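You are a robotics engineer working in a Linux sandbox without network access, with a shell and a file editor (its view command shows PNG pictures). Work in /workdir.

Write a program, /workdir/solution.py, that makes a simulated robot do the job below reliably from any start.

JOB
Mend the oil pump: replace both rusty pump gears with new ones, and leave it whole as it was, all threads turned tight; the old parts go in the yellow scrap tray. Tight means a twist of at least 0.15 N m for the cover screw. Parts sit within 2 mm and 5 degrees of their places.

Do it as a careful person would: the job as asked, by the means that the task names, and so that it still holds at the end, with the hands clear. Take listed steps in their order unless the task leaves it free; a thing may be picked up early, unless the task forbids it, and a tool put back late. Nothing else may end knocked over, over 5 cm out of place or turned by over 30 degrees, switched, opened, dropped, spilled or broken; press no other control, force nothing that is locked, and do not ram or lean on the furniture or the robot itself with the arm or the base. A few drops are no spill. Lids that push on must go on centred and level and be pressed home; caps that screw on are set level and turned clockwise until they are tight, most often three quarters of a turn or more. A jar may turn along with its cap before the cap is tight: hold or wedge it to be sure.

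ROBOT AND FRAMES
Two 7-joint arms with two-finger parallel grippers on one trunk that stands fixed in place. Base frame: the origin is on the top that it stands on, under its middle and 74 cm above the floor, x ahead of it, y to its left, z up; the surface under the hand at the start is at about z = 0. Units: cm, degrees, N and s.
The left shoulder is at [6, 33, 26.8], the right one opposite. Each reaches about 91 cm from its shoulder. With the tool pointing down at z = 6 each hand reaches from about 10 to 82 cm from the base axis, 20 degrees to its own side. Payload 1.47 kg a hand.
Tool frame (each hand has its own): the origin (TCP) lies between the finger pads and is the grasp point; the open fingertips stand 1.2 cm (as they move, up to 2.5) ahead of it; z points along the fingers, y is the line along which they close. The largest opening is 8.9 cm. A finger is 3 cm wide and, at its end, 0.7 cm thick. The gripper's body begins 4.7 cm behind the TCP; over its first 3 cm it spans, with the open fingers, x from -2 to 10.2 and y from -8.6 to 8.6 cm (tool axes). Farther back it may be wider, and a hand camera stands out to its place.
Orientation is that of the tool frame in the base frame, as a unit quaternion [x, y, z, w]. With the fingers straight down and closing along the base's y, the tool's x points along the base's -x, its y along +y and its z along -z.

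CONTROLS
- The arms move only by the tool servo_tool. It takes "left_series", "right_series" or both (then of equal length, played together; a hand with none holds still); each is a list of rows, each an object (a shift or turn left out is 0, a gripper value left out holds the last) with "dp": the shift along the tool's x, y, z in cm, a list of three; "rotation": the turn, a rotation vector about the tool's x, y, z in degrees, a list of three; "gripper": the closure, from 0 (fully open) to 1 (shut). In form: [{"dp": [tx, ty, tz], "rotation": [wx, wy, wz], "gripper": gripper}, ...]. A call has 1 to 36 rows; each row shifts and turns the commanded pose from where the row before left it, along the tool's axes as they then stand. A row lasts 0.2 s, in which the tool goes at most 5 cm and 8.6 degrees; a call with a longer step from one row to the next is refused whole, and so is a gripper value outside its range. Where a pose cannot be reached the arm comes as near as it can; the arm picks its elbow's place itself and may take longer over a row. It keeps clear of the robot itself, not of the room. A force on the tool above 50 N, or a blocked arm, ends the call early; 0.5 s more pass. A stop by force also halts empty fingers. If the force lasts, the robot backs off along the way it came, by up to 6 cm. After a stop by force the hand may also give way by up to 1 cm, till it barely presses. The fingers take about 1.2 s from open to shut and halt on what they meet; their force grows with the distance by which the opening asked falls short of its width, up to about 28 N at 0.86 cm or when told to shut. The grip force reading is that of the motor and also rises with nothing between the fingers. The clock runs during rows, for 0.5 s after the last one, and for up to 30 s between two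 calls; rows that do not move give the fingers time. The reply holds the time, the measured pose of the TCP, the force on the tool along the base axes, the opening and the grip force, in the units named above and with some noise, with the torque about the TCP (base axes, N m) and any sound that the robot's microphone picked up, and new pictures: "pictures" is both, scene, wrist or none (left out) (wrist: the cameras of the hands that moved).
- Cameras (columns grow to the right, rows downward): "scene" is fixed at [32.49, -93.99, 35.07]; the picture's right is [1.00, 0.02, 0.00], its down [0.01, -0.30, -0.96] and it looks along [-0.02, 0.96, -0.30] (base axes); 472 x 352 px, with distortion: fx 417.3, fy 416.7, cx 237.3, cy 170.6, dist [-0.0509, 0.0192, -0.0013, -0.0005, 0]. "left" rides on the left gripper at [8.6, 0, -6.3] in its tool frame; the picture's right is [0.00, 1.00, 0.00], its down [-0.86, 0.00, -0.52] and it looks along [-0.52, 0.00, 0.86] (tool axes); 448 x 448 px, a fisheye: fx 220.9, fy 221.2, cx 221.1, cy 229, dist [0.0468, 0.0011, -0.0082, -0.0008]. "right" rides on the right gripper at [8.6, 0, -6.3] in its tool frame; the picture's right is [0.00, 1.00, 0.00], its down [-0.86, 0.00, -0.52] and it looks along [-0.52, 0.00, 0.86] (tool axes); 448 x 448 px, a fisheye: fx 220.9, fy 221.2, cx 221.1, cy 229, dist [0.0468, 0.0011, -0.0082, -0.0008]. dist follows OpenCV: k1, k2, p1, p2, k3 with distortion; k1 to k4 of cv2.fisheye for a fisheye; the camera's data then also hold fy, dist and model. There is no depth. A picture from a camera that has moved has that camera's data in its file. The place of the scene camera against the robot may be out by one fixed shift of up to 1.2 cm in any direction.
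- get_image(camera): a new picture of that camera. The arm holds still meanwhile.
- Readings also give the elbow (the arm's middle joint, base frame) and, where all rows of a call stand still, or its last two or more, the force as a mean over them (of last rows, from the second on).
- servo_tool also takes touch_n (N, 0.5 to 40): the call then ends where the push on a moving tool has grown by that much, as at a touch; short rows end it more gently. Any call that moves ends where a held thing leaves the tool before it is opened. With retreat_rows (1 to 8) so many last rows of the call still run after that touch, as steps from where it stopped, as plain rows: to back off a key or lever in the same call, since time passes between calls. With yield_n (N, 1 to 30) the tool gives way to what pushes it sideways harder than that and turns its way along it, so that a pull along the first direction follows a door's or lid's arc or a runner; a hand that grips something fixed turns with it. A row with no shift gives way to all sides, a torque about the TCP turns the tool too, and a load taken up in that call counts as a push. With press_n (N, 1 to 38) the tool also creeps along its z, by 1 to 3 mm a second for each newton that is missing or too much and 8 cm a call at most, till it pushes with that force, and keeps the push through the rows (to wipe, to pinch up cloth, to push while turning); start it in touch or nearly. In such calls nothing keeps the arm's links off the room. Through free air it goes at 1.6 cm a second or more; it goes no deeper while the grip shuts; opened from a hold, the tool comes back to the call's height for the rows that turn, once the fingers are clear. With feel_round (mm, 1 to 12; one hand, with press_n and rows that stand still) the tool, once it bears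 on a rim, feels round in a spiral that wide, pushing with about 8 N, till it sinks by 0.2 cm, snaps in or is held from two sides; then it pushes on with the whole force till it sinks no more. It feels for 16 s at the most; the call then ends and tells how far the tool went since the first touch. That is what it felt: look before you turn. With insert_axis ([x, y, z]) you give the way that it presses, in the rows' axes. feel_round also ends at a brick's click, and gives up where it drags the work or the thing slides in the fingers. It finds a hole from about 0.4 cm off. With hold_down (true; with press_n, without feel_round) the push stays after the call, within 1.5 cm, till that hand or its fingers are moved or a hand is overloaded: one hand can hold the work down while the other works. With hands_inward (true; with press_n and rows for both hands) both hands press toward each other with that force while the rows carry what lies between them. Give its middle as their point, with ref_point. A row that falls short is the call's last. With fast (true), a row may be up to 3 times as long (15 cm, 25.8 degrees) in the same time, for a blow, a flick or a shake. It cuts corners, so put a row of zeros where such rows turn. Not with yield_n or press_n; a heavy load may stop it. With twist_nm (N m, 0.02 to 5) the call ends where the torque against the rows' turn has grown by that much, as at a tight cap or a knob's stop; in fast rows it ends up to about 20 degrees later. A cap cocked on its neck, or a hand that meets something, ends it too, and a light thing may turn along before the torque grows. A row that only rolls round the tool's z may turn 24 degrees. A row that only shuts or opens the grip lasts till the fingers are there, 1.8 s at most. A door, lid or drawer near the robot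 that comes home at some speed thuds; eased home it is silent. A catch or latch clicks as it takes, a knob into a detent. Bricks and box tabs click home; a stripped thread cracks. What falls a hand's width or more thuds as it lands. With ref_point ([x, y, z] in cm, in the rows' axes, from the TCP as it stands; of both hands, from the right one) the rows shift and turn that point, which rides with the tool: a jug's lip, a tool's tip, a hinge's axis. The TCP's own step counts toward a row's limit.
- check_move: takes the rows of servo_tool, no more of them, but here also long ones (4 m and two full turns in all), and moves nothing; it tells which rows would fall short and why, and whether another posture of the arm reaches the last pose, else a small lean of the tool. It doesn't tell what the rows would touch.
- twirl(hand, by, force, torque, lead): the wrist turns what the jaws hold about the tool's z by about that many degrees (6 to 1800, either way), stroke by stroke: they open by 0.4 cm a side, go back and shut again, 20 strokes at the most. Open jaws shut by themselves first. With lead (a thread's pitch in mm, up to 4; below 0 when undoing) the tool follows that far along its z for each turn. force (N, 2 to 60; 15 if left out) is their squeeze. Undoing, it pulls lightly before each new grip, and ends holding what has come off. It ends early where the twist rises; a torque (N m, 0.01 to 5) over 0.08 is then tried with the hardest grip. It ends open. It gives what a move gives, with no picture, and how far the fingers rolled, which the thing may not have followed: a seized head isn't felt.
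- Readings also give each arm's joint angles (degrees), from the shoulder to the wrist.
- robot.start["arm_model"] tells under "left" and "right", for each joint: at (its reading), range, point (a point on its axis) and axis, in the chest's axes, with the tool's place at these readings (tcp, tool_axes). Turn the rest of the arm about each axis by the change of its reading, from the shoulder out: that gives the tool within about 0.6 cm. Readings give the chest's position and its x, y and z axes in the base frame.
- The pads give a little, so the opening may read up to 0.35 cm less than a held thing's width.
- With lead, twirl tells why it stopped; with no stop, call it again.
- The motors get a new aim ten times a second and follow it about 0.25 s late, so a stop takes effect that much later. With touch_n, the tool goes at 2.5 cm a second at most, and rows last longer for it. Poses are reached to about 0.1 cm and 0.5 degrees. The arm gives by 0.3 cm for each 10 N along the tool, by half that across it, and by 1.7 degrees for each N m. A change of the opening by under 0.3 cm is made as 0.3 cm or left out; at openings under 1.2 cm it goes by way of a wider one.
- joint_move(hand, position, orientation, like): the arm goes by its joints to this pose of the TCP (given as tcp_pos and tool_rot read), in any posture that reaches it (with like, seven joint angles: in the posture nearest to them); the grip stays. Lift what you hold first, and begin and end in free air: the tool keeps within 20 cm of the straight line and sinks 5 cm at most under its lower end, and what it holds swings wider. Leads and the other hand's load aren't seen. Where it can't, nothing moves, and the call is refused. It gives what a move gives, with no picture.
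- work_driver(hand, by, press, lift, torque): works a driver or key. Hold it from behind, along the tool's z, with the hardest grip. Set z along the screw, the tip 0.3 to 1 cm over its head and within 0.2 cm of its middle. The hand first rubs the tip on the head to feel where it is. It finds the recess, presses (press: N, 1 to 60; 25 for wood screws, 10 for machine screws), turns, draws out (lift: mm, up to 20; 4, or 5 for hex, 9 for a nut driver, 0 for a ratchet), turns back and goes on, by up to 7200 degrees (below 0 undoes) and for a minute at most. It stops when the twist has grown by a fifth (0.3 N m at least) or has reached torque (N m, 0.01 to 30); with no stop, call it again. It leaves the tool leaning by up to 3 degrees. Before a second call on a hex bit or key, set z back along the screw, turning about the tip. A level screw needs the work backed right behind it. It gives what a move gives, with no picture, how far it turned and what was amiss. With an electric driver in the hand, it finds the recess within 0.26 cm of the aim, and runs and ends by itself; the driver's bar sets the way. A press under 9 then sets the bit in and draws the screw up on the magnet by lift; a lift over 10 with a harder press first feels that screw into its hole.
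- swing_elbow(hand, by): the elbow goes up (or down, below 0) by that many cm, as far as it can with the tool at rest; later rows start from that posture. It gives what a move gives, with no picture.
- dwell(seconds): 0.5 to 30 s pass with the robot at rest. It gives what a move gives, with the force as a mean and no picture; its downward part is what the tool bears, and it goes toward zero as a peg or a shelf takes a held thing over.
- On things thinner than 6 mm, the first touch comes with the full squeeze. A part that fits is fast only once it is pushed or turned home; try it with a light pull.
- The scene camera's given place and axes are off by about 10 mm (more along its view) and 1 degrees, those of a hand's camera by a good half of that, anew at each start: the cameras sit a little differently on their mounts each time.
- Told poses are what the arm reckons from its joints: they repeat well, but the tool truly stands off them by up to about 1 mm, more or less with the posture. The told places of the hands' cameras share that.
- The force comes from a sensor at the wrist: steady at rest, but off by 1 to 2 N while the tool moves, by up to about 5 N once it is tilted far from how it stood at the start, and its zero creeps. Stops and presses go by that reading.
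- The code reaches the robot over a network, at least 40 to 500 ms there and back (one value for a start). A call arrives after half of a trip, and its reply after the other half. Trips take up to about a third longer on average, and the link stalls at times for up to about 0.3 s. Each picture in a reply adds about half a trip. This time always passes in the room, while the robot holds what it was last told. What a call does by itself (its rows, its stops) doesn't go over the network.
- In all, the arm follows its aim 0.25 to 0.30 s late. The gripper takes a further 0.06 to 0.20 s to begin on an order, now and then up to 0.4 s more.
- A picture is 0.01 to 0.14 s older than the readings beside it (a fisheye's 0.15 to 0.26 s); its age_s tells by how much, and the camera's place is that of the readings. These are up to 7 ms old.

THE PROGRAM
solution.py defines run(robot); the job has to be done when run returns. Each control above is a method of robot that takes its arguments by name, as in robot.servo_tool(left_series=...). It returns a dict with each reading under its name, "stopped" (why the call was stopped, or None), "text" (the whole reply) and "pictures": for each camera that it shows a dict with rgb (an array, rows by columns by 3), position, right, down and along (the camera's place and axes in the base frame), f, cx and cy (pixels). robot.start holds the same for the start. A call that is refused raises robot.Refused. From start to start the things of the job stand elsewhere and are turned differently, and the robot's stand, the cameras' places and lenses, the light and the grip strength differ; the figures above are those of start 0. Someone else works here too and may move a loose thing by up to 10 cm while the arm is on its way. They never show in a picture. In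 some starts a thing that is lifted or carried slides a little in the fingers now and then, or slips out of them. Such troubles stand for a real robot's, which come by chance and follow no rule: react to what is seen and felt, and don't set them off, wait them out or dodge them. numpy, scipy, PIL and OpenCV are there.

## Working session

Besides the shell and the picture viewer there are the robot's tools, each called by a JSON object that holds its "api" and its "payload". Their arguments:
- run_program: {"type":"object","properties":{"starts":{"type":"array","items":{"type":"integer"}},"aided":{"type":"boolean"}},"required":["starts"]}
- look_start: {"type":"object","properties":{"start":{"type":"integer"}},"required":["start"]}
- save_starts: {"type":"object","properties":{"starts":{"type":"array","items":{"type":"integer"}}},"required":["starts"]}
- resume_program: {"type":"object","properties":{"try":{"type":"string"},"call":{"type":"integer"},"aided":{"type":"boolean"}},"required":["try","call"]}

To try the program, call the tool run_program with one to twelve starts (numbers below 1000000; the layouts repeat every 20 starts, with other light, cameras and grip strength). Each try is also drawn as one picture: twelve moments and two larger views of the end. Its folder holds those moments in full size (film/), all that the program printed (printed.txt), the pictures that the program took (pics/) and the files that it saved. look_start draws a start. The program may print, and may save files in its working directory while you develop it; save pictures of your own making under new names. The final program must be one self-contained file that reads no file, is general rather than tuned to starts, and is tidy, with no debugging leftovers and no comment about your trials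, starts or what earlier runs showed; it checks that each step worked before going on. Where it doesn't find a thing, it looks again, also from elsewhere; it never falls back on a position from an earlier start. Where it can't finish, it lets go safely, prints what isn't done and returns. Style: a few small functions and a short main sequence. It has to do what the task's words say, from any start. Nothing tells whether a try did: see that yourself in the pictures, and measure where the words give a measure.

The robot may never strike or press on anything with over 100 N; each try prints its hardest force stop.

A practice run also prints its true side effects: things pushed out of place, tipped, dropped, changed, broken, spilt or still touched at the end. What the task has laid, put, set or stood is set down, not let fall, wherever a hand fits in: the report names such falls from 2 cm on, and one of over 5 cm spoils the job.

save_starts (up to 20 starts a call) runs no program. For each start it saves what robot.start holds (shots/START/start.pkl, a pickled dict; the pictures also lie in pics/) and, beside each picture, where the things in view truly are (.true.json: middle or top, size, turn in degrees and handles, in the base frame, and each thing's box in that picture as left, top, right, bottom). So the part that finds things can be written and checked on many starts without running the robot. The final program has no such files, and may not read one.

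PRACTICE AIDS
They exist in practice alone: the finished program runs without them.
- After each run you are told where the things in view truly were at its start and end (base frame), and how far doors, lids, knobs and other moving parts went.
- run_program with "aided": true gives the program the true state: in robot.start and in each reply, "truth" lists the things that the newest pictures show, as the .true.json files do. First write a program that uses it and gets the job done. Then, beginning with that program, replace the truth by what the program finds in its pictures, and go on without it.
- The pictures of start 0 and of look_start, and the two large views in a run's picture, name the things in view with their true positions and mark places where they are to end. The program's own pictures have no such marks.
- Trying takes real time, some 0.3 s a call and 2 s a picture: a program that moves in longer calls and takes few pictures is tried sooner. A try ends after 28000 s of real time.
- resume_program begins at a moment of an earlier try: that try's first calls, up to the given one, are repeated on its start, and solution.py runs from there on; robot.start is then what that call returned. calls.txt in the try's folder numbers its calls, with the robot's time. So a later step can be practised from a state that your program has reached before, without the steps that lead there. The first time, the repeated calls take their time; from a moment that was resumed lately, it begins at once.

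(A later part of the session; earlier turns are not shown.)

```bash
    hand, cover = bench.use(bench.cover.xy, bench.pump.xy), bench.cover
    spot = bench.clear_spot()
    if cover.z == COVER_TOP and apart(cover.xy, hand.pump.xy) < 2:
        spin_screws(bench, -1)
        cover = Part(hand.pump.xy, COVER_TOP, hand.pump.turn)
    take_cover(bench, cover)
    bench.cover = set_down(bench, spot, COVER_THICK, doubt=1.5 if cover.z == COVER_TOP else 4)


def fit_cover(bench):
    find_cover(bench)
    if bench.cover.z > COVER_THICK or bench.hand.slack(bench.pump.xy) < 0:
        lift_cover(bench)
        find_cover(bench)
    hand = bench.hand
    take_cover(bench, bench.cover)
    seat(bench, hand.pump.xy, COVER_TOP, [hand.pump.turn])
    bench.cover = Part(hand.pump.xy, COVER_TOP, hand.pump.turn)
    press_home(hand, COVER_TOP)


# ---------------------------------------------------------------- the key

def find_key_hole(bench):
    bench.use(bench.board.xy, bench.pump.xy)
    bench.board = refind(bench, BOARD, bench.board, 24)
    views = bench.look_twice(bench.board.xy, 17, 7)
    holes = [locate(views, HOLE, bench.board.xy + 4.2 * unit(turn), .9, .05, [turn])
             for turn in bench.board.turn + np.arange(0, 360, 90)]
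    return max(holes, key=lambda hole: hole.score)


def end_grip(middle, turn):
    """Where the hand grips both ends of a lying key's handle, leaning back so that it can stand the key up."""
    return aim(middle, LYING_KEY.level, (-1, 0, 1.15), turn, 55)


def stand_key(bench):
    """Put a fallen key back in its hole. Where it lies badly, it is first laid down in the clear."""
    places = outward_from(bench.pump.xy, bench.board.xy)
    for _ in range(4):
        lump = first(lumps(bench, red, places), 'the key')
        if lump.z > 9.3:
            bench.key = Pose(lump.xy, lump.turn - 90)
            return
        views = bench.look_twice(lump.xy)
        key = locate(views, LYING_KEY, lump.xy, 6, .2, np.arange(0, 361, 6), 1.2)
        key = locate(views, LYING_KEY, key.xy, .4, .05, key.turn + np.arange(-6, 7, 1.5), .8)
        if lump.z < 2.2 and key.score > .55 and bench.hand.slack(bench.board.xy) > 0:
            with suppress(Trouble):
                middle = key.xy - 4.4 * unit(key.turn)
                goal = bench.choose([end_grip(middle, key.turn)], BY_BOTH_ENDS.opening, .1)
                break
        places = outward_from(lay_key(bench, lump._replace(turn=lump.turn + 90 * np.sign(wrap(key.turn - lump.turn)))))
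    else:
        raise Trouble('the key would not lie flat')
    hand = bench.hand
    bench.home = find_key_hole(bench)
    if bench.hand is not hand:
        bench.use(middle)
    take(hand, BY_BOTH_ENDS, Part(middle - unit(key.turn), LYING_KEY.level, key.turn), goal)
    seat(bench, bench.home.xy, KEY_TOP, CIRCLE, goal.tilt - 90)
    bench.key = Pose(bench.home.xy, hand.here.heading)


def lay_key(bench, lump):
    """Move a key, whose shaft points about along its turn, to a clear spot and a handy direction."""
    spot = bench.clear_spot()
    turn = bench.choose([end_grip(spot - 3 * unit(turn), turn) for turn in CIRCLE], BY_BOTH_ENDS.opening).heading
    for side in (-90, 90):
        with suppress(Trouble):
            arm = lump._replace(xy=lump.xy + 2.3 * unit(lump.turn + side))
            snatch(bench, BY_ONE_ARM, arm, [lump.turn - 90, lump.turn + 90])
            turns = turn + np.array([0, -15, 15])
            return set_down(bench, spot - 3 * unit(turn) + 2.3 * unit(turn + side), 1., turns, doubt=10).xy
        if bench.hand.load:
            break
    raise Trouble('the key could not be moved')


def hold_key(bench):
    if bench.hand.load:
        return
    if not bench.key:
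        stand_key(bench)
    hand, rough, bench.key = bench.use(bench.key.xy, bench.pump.xy), bench.key, None
    rough = refind(bench, KEY, rough, 26)
    key = locate(bench.look_twice(rough.xy, 20, 7), KEY, rough.xy, 1, .05, rough.turn + np.arange(-8, 9, 2), 1.)
    goals = [aim(key.xy, KEY_TOP, (0, 0, .4), key.turn + side) for side in (-90, 90)]
    bench.home = bench.home or key
    take(hand, BY_HANDLE, Part(key.xy, KEY_TOP, key.turn), bench.choose(goals, BY_HANDLE.opening))


def tighten_screw(bench, index):
    hold_key(bench)
    hand = bench.hand
    xy = placed(SCREWS[index], hand.pump)
    turn = bearing(xy - hand.base) + 60 + hand.load.turn
    goal = bring(bench, xy, COVER_TOP + HEAD_HIGH + BY_HANDLE.below, turn + np.array([-20, 0, 20]), 0)
    hand.lower(goal.z, slow=1.)
    hand.move(hand.here._replace(z=hand.here.z + .8))
    for _ in range(2):
        hand.readings = hand.robot.work_driver(hand=hand.side, by=2200, press=10, lift=5, torque=.35)
        hand.track(afresh=True)
        if hand.readings['stopped']:
            break
    tight = 'twist' in str(hand.readings['stopped'])
    hand.pull()
    if not tight:
        raise Trouble('the key did not get a screw tight')


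def return_key(bench):
    hold_key(bench)
    seat(bench, bench.home.xy, KEY_TOP, [bench.home.turn, bench.home.turn + 180])
    bench.key = refind(bench, KEY, bench.home, 24)


# ---------------------------------------------------------------- the gears

def stub_grip(gear, heading, tilt=0.):
    """Where the hand grips the upper stub, with the fingers' lowest edge just at the gear's face."""
    slant = np.radians(tilt + gear.lean * np.cos(np.radians(heading - gear.turn)))
    sin, cos = abs(np.sin(slant)), np.cos(slant)
    along, gap = 1.5 - 2.1 * sin, .2 * bool(gear.lean or tilt)
    point = np.sign(slant) * (along * cos - 1.5 - gap * sin), 0, TIP + along * sin + gap * cos
    return aim(gear.xy, gear.z, point, heading, tilt)


def over_stub(bench, gear):
    return bench.choose([stub_grip(gear, heading) for heading in CIRCLE])


def seated_gear(bench, index, cue):
    """The gear of this colour that sits on a shaft's place in the pump, if there is one."""
    hand = bench.use(bench.pump.xy, bench.tray.xy) if cue is rust else bench.use(bench.pump.xy)
    xy = placed(SHAFTS[index], hand.pump)
    pose = locate(bench.look_twice(xy), gear_model(HOUSING_TOP, cue), xy, .6, .05, TEETH, .5)
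    return Part(xy, HOUSING_TOP, pose.turn) if pose.score > .5 and apart(pose.xy, xy) < .3 else None


def count_scrap(bench):
    """How many gears the tray holds, going by the rust that covers its floor."""
    bench.use(bench.tray.xy, bench.pump.xy)
    bench.tray = refind(bench, TRAY, bench.tray, 24)
    cells = grid(bench.tray.xy, 11, .1)
    inside = beside(cells, np.array([(*bench.tray.xy, *TRAY_BLOCK[2:], bench.tray.turn)]))[..., 0] < -.4
    shown, _ = bench.look_at(bench.tray.xy, 24).sample(lambda *tone: rust(*tone) * (1 - yellow(*tone)), raised(cells, 3))
    return round(np.sum(shown[inside] > .3) * .01 / 14)


def scrap_gear(bench, index):
    if count_scrap(bench) > index:
        return
    gear = seated_gear(bench, index, rust)
    if gear:
        take(bench.hand, BY_STUB, gear, over_stub(bench, gear))
    else:
        snatch(bench, BY_TEETH, first(lumps(bench, rust, outward_from(bench.pump.xy)), 'an old gear'), CIRCLE)
    set_down(bench, placed(2 * np.array(SHAFTS[index]), bench.tray), TRAY_FLOOR + GEAR_TOP - 1.1 * (not gear))
    if count_scrap(bench) <= index:
        raise Trouble('an old gear is not in the tray')


def gear_at(middle, lean, turn):
    up = GEAR_THICK / 2 * unit(90 - lean)
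    return Part(middle + up[0] * unit(turn), GEAR_MIDDLE[lean] + up[1], turn, lean)


def inspect(bench, xy):
    """The gear that stands or lies on the table near this place, if there is one."""
    bench.use(xy, bench.pump.xy)
    views = bench.look_twice(xy)
    rough = locate(views, gear_model(GEAR_TOP), xy, 3, .15, TEETH, .6)
    pose = locate(views, gear_model(GEAR_TOP), rough.xy, .4, .05, TEETH, .5)
    if pose.score > .65:
        return gear_at(pose.xy, 0, pose.turn)
    views += bench.look_round(xy)
    fits = [(locate(views, toppled_model(lean, spin), xy, 3, .15, np.arange(0, turns, 8.), .7), lean)
            for lean, turns in ((46, 368), (90, 188)) for spin in (0, 12, 24)]
    pose, lean = max(fits, key=lambda fit: fit[0].score)
    return gear_at(pose.xy, lean, pose.turn) if pose.score > .3 else None


def fetch_stray(bench):
    """Bring a new gear from wherever it has got to into the clear. On the pump the fingers feel for it."""
    places = outward_from(bench.stray, bench.pump.xy)
    on_pump = (Part(placed((0, y), bench.pump), 6., 0) for y in (1.75, -1.75, 3.8, -3.8))
    for lump in chain(lumps(bench, grey, places[:2]), on_pump, lumps(bench, grey, places[2:])):
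        with suppress(Trouble):
            bench.use(lump.xy, bench.pump.xy)
            snatch(bench, BY_TEETH, lump, CIRCLE)
            return set_down(bench, bench.free_spot(), GEAR_MIDDLE[46], doubt=2.5)
        if bench.hand.load or lump.z != 6:
            raise Trouble('a stray gear could not be moved')
    bench.stray = None


def find_gear(bench):
    for attempt in range(3):
        if bench.stray is not None:
            fetch_stray(bench)
        while bench.spots:
            with suppress(Trouble):
                gear = inspect(bench, bench.spots.pop(0))
                if gear:
                    return gear
        bench.survey(26. + 6 * attempt)
        bench.stray = bench.pump.xy if attempt == 1 else None
    raise Trouble('no new gear was found')


def shift_gear(bench, gear):
    """Take a toppled or awkwardly placed gear to a clear spot, raising it by half a right angle at most."""
    bench.stray, spot = gear.xy, bench.clear_spot()
    if gear.lean == 90:
        ends = [gear, gear._replace(xy=gear.xy - GEAR_THICK * unit(gear.turn), turn=gear.turn + 180)]
        options = [(end, stub_grip(end, end.turn, tilt), tilt + 44) for end in ends for tilt in (0, -10)]
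    elif gear.lean:
        options = [(gear, stub_grip(gear, gear.turn + 180, tilt), tilt - 46) for tilt in (46, 30)]
        options += [(gear, stub_grip(gear, gear.turn, tilt), tilt + 46) for tilt in (0, -10)]
    else:
        outward = bearing(gear.xy - bench.hand.base)
        options = [(gear, stub_grip(gear, outward + swing, -12), -12) for swing in (0, -30, 30)]
    goal = bench.choose([goal for _, goal, _ in options], BY_STUB_ASLANT.opening, .3)
    gear, _, tilt = next(option for option in options if option[1] is goal)
    take(bench.hand, BY_STUB_ASLANT, gear, goal)
    set_down(bench, spot, gear_at(spot, 46 * (gear.lean > 46), 0).z, tilt=tilt)


def insert_gear(bench, index):
    for _ in range(5):
        gear, hand = find_gear(bench), bench.hand
        if not gear.lean and min(hand.slack(gear.xy), hand.slack(bench.pump.xy)) > 0:
            break
        shift_gear(bench, gear)
    else:
        raise Trouble('a new gear would not stand up')
    take(hand, BY_STUB, gear, over_stub(bench, gear))
    bench.stray = gear.xy
    seat(bench, placed(SHAFTS[index], hand.pump), HOUSING_TOP, hand.pump.turn + PHASES[index] + np.arange(0, 360, TOOTH))
    bench.stray = hand.pump.xy
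    press_home(hand, HOUSING_TOP)


def fit_gear(bench, index):
    """Put a new gear in, with its teeth where the old one's were."""
    for _ in range(5):
        gear = seated_gear(bench, index, steel)
        if not gear:
            insert_gear(bench, index)
            continue
        bench.stray, error = None, wrap(gear.turn - bench.pump.turn - PHASES[index], TOOTH)
        if abs(error) < 2.5:
            return
        grasp(bench.hand, BY_STUB, over_stub(bench, gear))
        bench.hand.servo(bench.hand.roll(error))
        bench.hand.let_go()
    raise Trouble('a new gear does not sit right')


# ---------------------------------------------------------------- the job

def find_parts(bench):
    for x in (26., 32., 20.):
        bench.survey(x)
        if bench.pump and bench.tray and bench.board:
            return
    raise Trouble('the pump, the tray or the board was not seen')


def free_hand(bench):
    """After a mishap: put down what the hand still holds, and draw it back."""
    hand = bench.hand
    if hand.load and hand.load.hold is BY_HANDLE:
        with suppress(Trouble):
            return_key(bench)
    if hand.load:
        set_down(bench, bench.free_spot(), 1., tilt=55 * (hand.load.hold.below > 10), doubt=12)
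    hand.let_go()
    hand.rise()


def persist(bench, step, *arguments):
    """Carry out a step, trying again after mishaps, and tell whether it is done."""
    for attempt in range(8):
        try:
            if attempt:
                free_hand(bench)
            step(bench, *arguments)
            return True
        except (Trouble, bench.hand.robot.Refused) as trouble:
            print(f'{step.__name__}: {trouble}')
    return False


STEPS = [('finding the parts', find_parts),
         ('taking the cover off', lift_cover),
         ('scrapping the left gear', scrap_gear, 0),
         ('scrapping the right gear', scrap_gear, 1),
         ('fitting the new left gear', fit_gear, 0),
         ('fitting the new right gear', fit_gear, 1),
         ('putting the cover on', fit_cover),
         ('running the screws in', spin_screws, 1),
         ('tightening the far screw', tighten_screw, 0),
         ('tightening the near screw', tighten_screw, 1),
         ('putting the key back', return_key)]


def run(robot):
    bench = Bench(robot)
    for number, (_, *step) in enumerate(STEPS):
        if not persist(bench, *step):
            print('Not done:', ', '.join(name for name, *_ in STEPS[number:]))
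            persist(bench, free_hand)
            break
    persist(bench, lambda bench: bench.hand.park())
E
python3 - <<'E'
def sub(f, a, b, n=1):
    s=open(f).read(); assert a in s, (f,a); open(f,'w').write(s.replace(a,b,n))
sub('/workdir/dev/p1_base.py',"GEAR_MIDDLE = ","PHASES = (18., 0.)      # the turns at which the left and the right gear mesh\nGEAR_MIDDLE = ")
f='/workdir/dev/tail.py'
sub(f,"        if isinstance(a, Kind): return a.name\n","        if isinstance(a, Hold): return next(k for k, v in globals().items() if v is a)\n")
sub(f,"('locate', 'calibrate')","('locate', 'calibrate', 'carve')")
s=open(f).read()
a=s.index("for _n in [n for n in ('take','set_down'"); b=s.index("for _c, _ns in")
s=s[:a]+'''for _n in [n for n in 'take snatch set_down seat press_home refind spin_screws lift_cover fit_cover find_cover scrap_gear inspect find_gear shift_gear fit_gear find_parts hold_key stand_key lay_key find_key_hole tighten_screw return_key seated_gear count_scrap fetch_stray insert_gear free_hand'.split() if n in globals()]: globals()[_n] = logged(globals()[_n], True)
STEPS = [(s[0], globals()[s[1].__name__], *s[2:]) for s in STEPS]
'''+s[b:]
s=s.replace("def _stock(s):","def _stock(s, views):").replace("try: _ts(s)","try: _ts(s, views)")
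open(f,'w').write(s)
E
dev/build.sh dev/p5_job.py dev/tail.py; python3 -m pyflakes solution.py 2>&1 | head -5; sed -i "s/'p4_bench')/'p4_bench','p5_job')/" dev/off.py
cat > /tmp/a.py <<'E'
exec(open('/workdir/dev/drops.py').read())
D=drops('022')
for i,d in enumerate(D):
    c=np.array(d['truth']['centre'])
    if 'cover' in d['name'] or i in (4,6,9,17,18,24,29):
        t=time.time()
        tops = COVER_THICK + np.array([0, 1.2, 2.5, HOUSING_TOP, HOUSING_TOP + STUB])
        print(i,d['name'][:5],c,d['truth']['tilt'],d['truth']['yaw'],[P(locate(d['views'], cover_model(top), d['xy'], 12, .3, HALF_CIRCLE, 1.2)) for top in tops] if 'cover' in d['name'] else [round(float(locate(d['views'], cover_model(top), d['pump'].xy, 2, .3, HALF_CIRCLE, 1.2).score),2) for top in tops],f'{time.time()-t:.1f}')
    if 'key' in d['name']:
        cells=grid(d['xy'],14,.4); t=time.time()
        lump=carve(d['views'],red,cells,np.zeros(cells.shape[:2])); t=time.time()-t
        views=d['views'][1::3]
        key = locate(views, LYING_KEY, lump.xy, 6, .2, np.arange(0, 361, 6), 1.2)
        key = locate(views, LYING_KEY, key.xy, .4, .05, key.turn + np.arange(-6, 7, 1.5), .8)
        print(i,'key',c,d['truth']['tilt'],d['truth']['yaw'],lump.xy,f'{lump.z:.1f} {lump.turn:.0f}',P(key),f'{t:.1f}')
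E
python3 /tmp/a.py
```

```text
Python 3.13.15
1287 solution.py
python3.13: No module named pyflakes
2 key [41.9 13.7  7.6] 26 -87.0 [40.5  14.86] 11.0 94 (42.28,10.26) 194.0 s0.19 0.3
3 pump  [39.9 -0.2  1.3] 180 -87.0 ['(40.21,-0.14) 5.6 s0.36', '(39.97,-0.18) 2.9 s0.55', '(39.58,-0.13) 0.4 s0.35', '(27.53,7.80) 0.5 s0.33', '(50.08,-2.51) -77.5 s0.32'] 0.9Traceback (most recent call last):
  File "/tmp/a.py", line 8, in <module>
    print(i,d['name'][:5],c,d['truth']['tilt'],d['truth']['yaw'],[P(locate(d['views'], cover_model(top), d['xy'], 12, .3, HALF_CIRCLE, 1.2)) for top in tops] if 'cover' in d['name'] else [round(float(locate(d['views'], cover_model(top), d['pump'].xy, 2, .3, HALF_CIRCLE, 1.2).score),2) for top in tops],f'{time.time()-t:.1f}')
                                                                                                                                                                                                                                             ^^^^^^^^^^^^
AttributeError: 'list' object has no attribute 'xy'
```

```bash
cd /workdir; wc -l dev/p*.py; cat dev/p1_base.py dev/p2_vision.py
```

```text
   59 dev/p1_base.py
  252 dev/p2_vision.py
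  188 dev/p3_hand.py
  194 dev/p4_bench.py
  502 dev/p5_job.py
   21 dev/plan_plot.py
 1216 total
"""Mend the oil pump: swap its two rusty gears for new ones and screw the cover down again."""
from collections import namedtuple
from contextlib import suppress
from itertools import chain

import cv2
import numpy as np
from scipy import ndimage
from scipy.optimize import least_squares
from scipy.spatial.transform import Rotation

# The parts, in cm. Places on the pump are counted from its middle; its long side is its y.
BOLTS = [(5.5, 7.4), (5.5, -7.4), (-5.5, -7.4), (-5.5, 7.4)]
SCREWS = [(3.5, -3.1), (-3.5, 3.1)]
SHAFTS = [(0, 1.75), (0, -1.75)]
PLATE_TOP, BOLT_TOP, HOUSING_TOP, COVER_TOP, GEAR_TOP = .8, 1.25, 4.8, 5.7, 3.7
TRAY_FLOOR, TRAY_TOP, BOARD_TOP, KEY_TOP, LEAFLET_SLOPE = .4, 3., 3.2, 11., 2.75
COVER_THICK, HEAD_HIGH, PITCH = 0.9, 0.8, 0.125
STUB, STUB_WIDTH, GEAR_THICK, TOOTH = 1.5, 1.2, 2.2, 36.
PHASES = (18., 0.)      # the turns at which the left and the right gear mesh
GEAR_MIDDLE = {0: 2.6, 46: 2.24, 90: 2.08}      # its height for each lean at which a gear comes to rest
HOVER = 14.5    # at this height of the TCP the empty hand clears everything on the bench
TIP = 2.45      # the nearly shut fingertips stand this far ahead of the TCP

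Pose = namedtuple('Pose', 'xy turn score', defaults=[0., 1.])
Part = namedtuple('Part', 'xy z turn lean', defaults=[0])   # the middle of its top face; it leans towards its turn


class Trouble(Exception):
    """A step did not work out."""


def wrap(angle, period=360.):
    return (angle + period / 2) % period - period / 2


def unit(angle):
    return np.stack([np.cos(np.radians(angle)), np.sin(np.radians(angle))], -1)


def bearing(v):
    return np.degrees(np.arctan2(v[1], v[0]))


def apart(a, b):
    return np.linalg.norm(np.subtract(a, b), axis=-1)


def raised(xy, z):
    xy = np.asarray(xy, float)
    return np.concatenate([xy, np.broadcast_to(z, xy.shape[:-1])[..., None]], -1)


def placed(points, pose):
    """Points of a thing's own frame in the base frame."""
    points = np.array(points, float)
    points[..., :2] = pose.xy + points[..., :1] * unit(pose.turn) + points[..., 1:2] * unit(pose.turn + 90)
    return points


# ---------------------------------------------------------------- pictures

class View:
    """A hand camera's picture. `fix` corrects the camera's mount (shift, turn) and is shared by its views."""

    def __init__(self, picture, fix):
        self.picture, self.fix = picture, fix
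        u, _, vt = np.linalg.svd(np.array([picture[k] for k in ('right', 'down', 'along')], float).T)
        self.told_axes = u @ vt
        tone = np.log(picture['rgb'] + np.float32(6))
        samples = tone[40:270:4, 70:380:4].reshape(-1, 3)
        table = np.median(samples, 0)
        for width in (.2, .12, .08):
            off = samples - table
            table = np.median(samples[np.ptp(off, axis=1) <= max(width, np.percentile(np.ptp(off, axis=1), 20))], 0)
        self.tone = tone - table    # log colour, zero on the bare table

    @property
    def origin(self):
        return self.picture['position'] + self.told_axes @ self.fix[:3]

    def project(self, points):
        pic = self.picture
        axes = self.told_axes @ Rotation.from_rotvec(self.fix[3:], degrees=True).as_matrix()
        q = (points - self.origin) @ axes
        radius = np.hypot(q[..., 0], q[..., 1]) + 1e-9
        theta = np.arctan2(radius, q[..., 2])
        scale = theta * np.polyval([*pic['dist'][::-1], 1], theta ** 2) / radius
        return q[..., :2] * scale[..., None] * [pic['f'], pic['fy']] + [pic['cx'], pic['cy']]

    def cast(self, points, z):
        """Where the rays through these points meet the level z."""
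        rays = points - self.origin
        return self.origin[:2] + rays[..., :2] * ((z - self.origin[2]) / rays[..., 2:])

    def sample(self, cue, points, last_row=280):
        """A colour cue at a grid of points, and which of them the picture shows clear of the fingers."""
        u, v = np.moveaxis(self.project(points), -1, 0).astype(np.float32)
        seen = (np.hypot(u - self.picture['cx'], v - self.picture['cy']) < 245) & (abs(u - 224) < 220)
        return cv2.remap(cue(*cv2.split(self.tone)), u, v, cv2.INTER_CUBIC), seen & (v > 3) & (v < last_row)


def steel(r, g, b):
    return np.clip(b, -.6, 1.)


def slate(r, g, b):
    return np.clip(b - r, 0, .5) * 2 * np.clip(1 - 2 * g, 0, 1)


def yellow(r, g, b):
    return np.clip((g - b - .3) * 3, 0, 1)


def red(r, g, b):
    return np.clip((r - g - .15) * 3, 0, 1)


def wood(r, g, b):
    return np.clip((g - b - .03) * 12, 0, 1) * np.clip(g * 6, 0, 1) * (1 - yellow(r, g, b))


def rust(r, g, b):
    return np.clip((r - g - .04) * 14, 0, 1) * np.clip(-g * 5 - .5, 0, 1) * np.clip(3 - (r - g) * 6, 0, 1)


def grey(r, g, b):
    return np.clip((b - r - .08) * 12, 0, 1) * np.clip((g / 4 + r - b + .36) * 10, 0, 1)


def dark(r, g, b):
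    return np.maximum(np.clip(-g, -.6, 1.), red(r, g, b) * 2 - 1)


def bare(r, g, b):
    return np.float32((abs(b - r) < .17) & (abs(g - r) < .13) & (g - b < .08) & (g > -.7) & (g < .45))


def grid(xy, half, step):
    ticks = np.arange(-round(half / step), round(half / step) + 1) * step
    return xy + np.stack(np.meshgrid(ticks, ticks), -1)


# ---------------------------------------------------------------- what things look like
# A model is a level to match on, a radius, a colour cue, and shaded flat faces in the order to paint them.

Model = namedtuple('Model', 'level radius cue faces')


def disc(xy, radius, z):
    return raised(xy + radius * unit(np.arange(0, 360, 15)), z)


def slab(half_x, half_y, z):
    return raised([(half_x, half_y), (half_x, -half_y), (-half_x, -half_y), (-half_x, half_y)], z)


def teeth(z):
    flank = np.array([(1.35, -11), (1.75, -8), (2.15, -2), (2.15, 2), (1.75, 8), (1.35, 11)])
    return raised(np.concatenate([flank[:, :1] * unit(flank[:, 1] + TOOTH * k) for k in range(10)]), z)


def stadium(z):
    arc = 3.25 * unit(np.arange(0, 181, 15)) + SHAFTS[0]
    return raised(np.concatenate([arc, -arc]), z)


def gear_model(level, cue=steel):
    return Model(level, 2.4, cue, [(teeth(level), 1)])


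def prism(outline, low, high):
    ring = np.roll(outline, -1, 0)
    return [np.concatenate([raised([a, b], low), raised([b, a], high)]) for a, b in zip(outline, ring)]


def toppled_model(lean, spin, cue=steel):
    """A gear on the table whose axis leans towards its x. Only flanks that face up mirror the light."""
    tip_over, level = Rotation.from_euler('zy', [spin, lean], degrees=True), GEAR_MIDDLE[lean]
    half, stub = GEAR_THICK / 2, disc((0, 0), STUB_WIDTH / 2, 0)[::2, :2]
    flank = .7 if lean == 90 else 0
    pieces = []
    for outline, low, high, shades in [(stub, -half - STUB, -half, [.8]), (stub, half, half + STUB, [.8]),
                                       (teeth(0)[:, :2], -half, half, [flank, flank, 1, flank, flank, 0])]:
        sides = prism(outline, low, high) + [raised(outline[::-1], low), raised(outline, high)]
        sides = [tip_over.apply(side) + (0, 0, level) for side in sides]
        pieces.append((sides, [*np.resize(shades, len(outline)), .7, .7], np.array([side.mean(0) for side in sides]),
                       np.array([np.cross(side, np.roll(side, -1, 0)).sum(0) for side in sides])))

    def faces(view, pose):
        eye = placed(view.origin - [*pose.xy, 0], Pose(0, -pose.turn))
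        for sides, shades, middles, normals in sorted(pieces, key=lambda piece: -apart(piece[2].mean(0), eye)):
            facing = np.sum((eye - middles) * normals, 1) > 0
            order = np.r_[np.argsort(-apart(middles[:-2], eye)), -2, -1]
            yield from ((sides[i], shades[i]) for i in order if facing[i])

    return Model(level, 3.4, cue, faces)


def cover_model(top):
    return Model(top, 6.4, steel, [(stadium(top), 1)] + [(disc(s, 1.05, top), 1) for s in SCREWS]
                 + [(disc(s, .65, top + h), -.5) for s in SCREWS for h in (.5, .9, 1.3)])


def handle(low, high, middle=0.):
    outline = slab(.9, 3.75, 0)[:, :2] + (middle, 0)
    return [(face, 1) for face in [raised(outline, high), *prism(outline, low, high)]]


PLATE = Model(PLATE_TOP, 12.5, slate, [(slab(6.5, 8.4, PLATE_TOP), 1), (stadium(5), .3)])
BOLT = Model(BOLT_TOP, .85, steel, [(disc((0, 0), .5, BOLT_TOP), 1)])
TRAY = Model(TRAY_TOP, 12., yellow, [(slab(6.5, 8.5, TRAY_TOP), 1)])
BOARD = Model(BOARD_TOP, 10.5, wood, [(slab(6.5, 7., BOARD_TOP), 1)])
HOLE = Model(BOARD_TOP, 1., dark, [(disc((0, 0), .4, BOARD_TOP), 1)])
KEY = Model(KEY_TOP, 5., red, handle(9.1, KEY_TOP))
LYING_KEY = Model(.9, 7., dark, [(slab(5, .27, .9), .8), *handle(.1, 1.7, -4.4)])


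def locate(views, model, xy, reach, step, turns=(0.,), edge=None):
    """The pose within reach of xy at which the model fits the views best.

    The views are redrawn as maps of the model's level; `edge` keeps only detail finer than that."""
    def detail(image, seen):
        def blur(sigma):
            return cv2.GaussianBlur(image * seen, (0, 0), sigma) / (cv2.GaussianBlur(seen, (0, 0), sigma) + 1e-4)
        return (blur(.8) - blur((edge or model.radius) / step)) * seen

    n, m = round(model.radius / step), round(reach / step)
    scores, weight = np.zeros((len(turns), 2 * m + 1, 2 * m + 1)), 1e-6
    for view in views:
        image, seen = view.sample(model.cue, raised(grid(xy, (n + m) * step, step), model.level))
        seen = seen.astype(np.float32)
        image = detail(image, seen)
        round_window = np.float32(apart(grid(0, n, 1), 0) <= n)
        power = cv2.matchTemplate(image ** 2, round_window, cv2.TM_CCORR)
        share = cv2.matchTemplate(seen, round_window, cv2.TM_CCORR) / round_window.sum()
        share = np.clip(share * 2 - 1, 0, 1)
        weight = weight + share
        for score, turn in zip(scores, turns):
            pattern = paint(view, model, Pose(np.array(xy), turn), n, step)
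            pattern = detail(pattern, np.ones_like(pattern)) * round_window
            score += share * cv2.matchTemplate(image, pattern, cv2.TM_CCORR) / (
                np.sqrt(np.maximum(power, 0) + 1e-3 * round_window.sum()) * np.linalg.norm(pattern))
    scores /= np.maximum(weight, 1)
    best = np.unravel_index(scores.argmax(), scores.shape)
    t, row, column = [i + summit(scores[best[:k] + (slice(None),) + best[k + 1:]], i) for k, i in enumerate(best)]
    return Pose(xy + (np.array([column, row]) - m) * step, np.interp(t, range(len(turns)), turns), scores[best])


def paint(view, model, pose, n, step):
    """The model as this view would show it on a map of 2n + 1 cells a side."""
    canvas = np.zeros((4 * (2 * n + 1),) * 2, np.float32)
    for corners, shade in model.faces(view, pose) if callable(model.faces) else model.faces:
        cells = (view.cast(placed(corners, pose), model.level) - pose.xy) / step + n
        cv2.fillPoly(canvas, [np.int32(np.round((cells * 4 + 1.5) * 16))], float(shade), shift=4)
    return cv2.resize(canvas, (2 * n + 1,) * 2, interpolation=cv2.INTER_AREA)


def summit(values, i):
    """How far the true peak lies from the highest sample."""
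    if not 0 < i < len(values) - 1:
        return 0.
    a, b, c = values[i - 1:i + 2]
    return (a - c) / (2 * (a - 2 * b + c) - 1e-12)


def carve(views, cue, cells, floor):
    """The largest lump above the floor that shows this colour from all sides: its middle and its long way."""
    voxels = np.stack([raised(cells, z) for z in np.arange(.2, 13, .4)], 2)
    colour, seen = np.stack([view.sample(cue, voxels.reshape(len(cells), -1, 3)) for view in views], 1)
    missed = np.sum((1 - np.clip(colour, 0, 1)) * seen, 0) / np.maximum(seen.sum(0), 1)
    solid = (np.clip(1 - 2 * missed, 0, 1) * (seen.sum(0) > 2)).reshape(voxels.shape[:3])
    solid[voxels[..., 2] < floor[..., None] + .2] = 0
    density = ndimage.gaussian_filter(solid, 3.2, mode='constant').ravel()
    if density.max() < .08:
        return None
    points = voxels.reshape(-1, 3)
    weights = solid.ravel() * (apart(points, points[density.argmax()]) < (6 if cue is red else 3))
    middle = np.average(points, 0, weights)
    return Part(middle[:2], middle[2], bearing(np.linalg.eigh(np.cov(points[:, :2].T, aweights=weights))[1][:, 1]))


def spot_bolts(view, pump, reach):
    """The plate's bolts that the view shows: their numbers and pixels."""
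    found = []
    for i, xy in enumerate(placed(BOLTS, pump)):
        over_rim = view.cast(raised(xy, BOLT_TOP), COVER_TOP)
        body = [(SHAFTS, 3.9), (SCREWS, 1.9)]
        if all(apart(placed(middles, pump), over_rim).min() > radius for middles, radius in body):
            bolt = locate([view], BOLT, xy, reach, .05)
            if bolt.score > .6:
                found.append((i, view.project(raised(bolt.xy, BOLT_TOP))))
    return found


def calibrate(views, pump):
    """Fit the camera's mount (kept in the views' fix) and the pump's pose to the bolts in several views."""
    fix = views[0].fix

    def misses(x):
        fix[:] = x[:6]
        bolts = raised(placed(BOLTS, Pose(x[6:8], x[8])), BOLT_TOP)
        return np.concatenate([view.project(bolts[i]) - pixel for view, i, pixel in marks] + [x[:6] * .1])

    for reach in (1.5, .8, .3):
        marks = [(view, *mark) for view in views for mark in spot_bolts(view, pump, reach)]
        x = least_squares(misses, [*fix, *pump.xy, pump.turn], loss='cauchy', f_scale=4 * reach).x
        good = np.sum(apart(misses(x)[:-6].reshape(-1, 2), 0) < 1.5)
        pump = Pose(x[6:8], x[8], good)
    return pump
```

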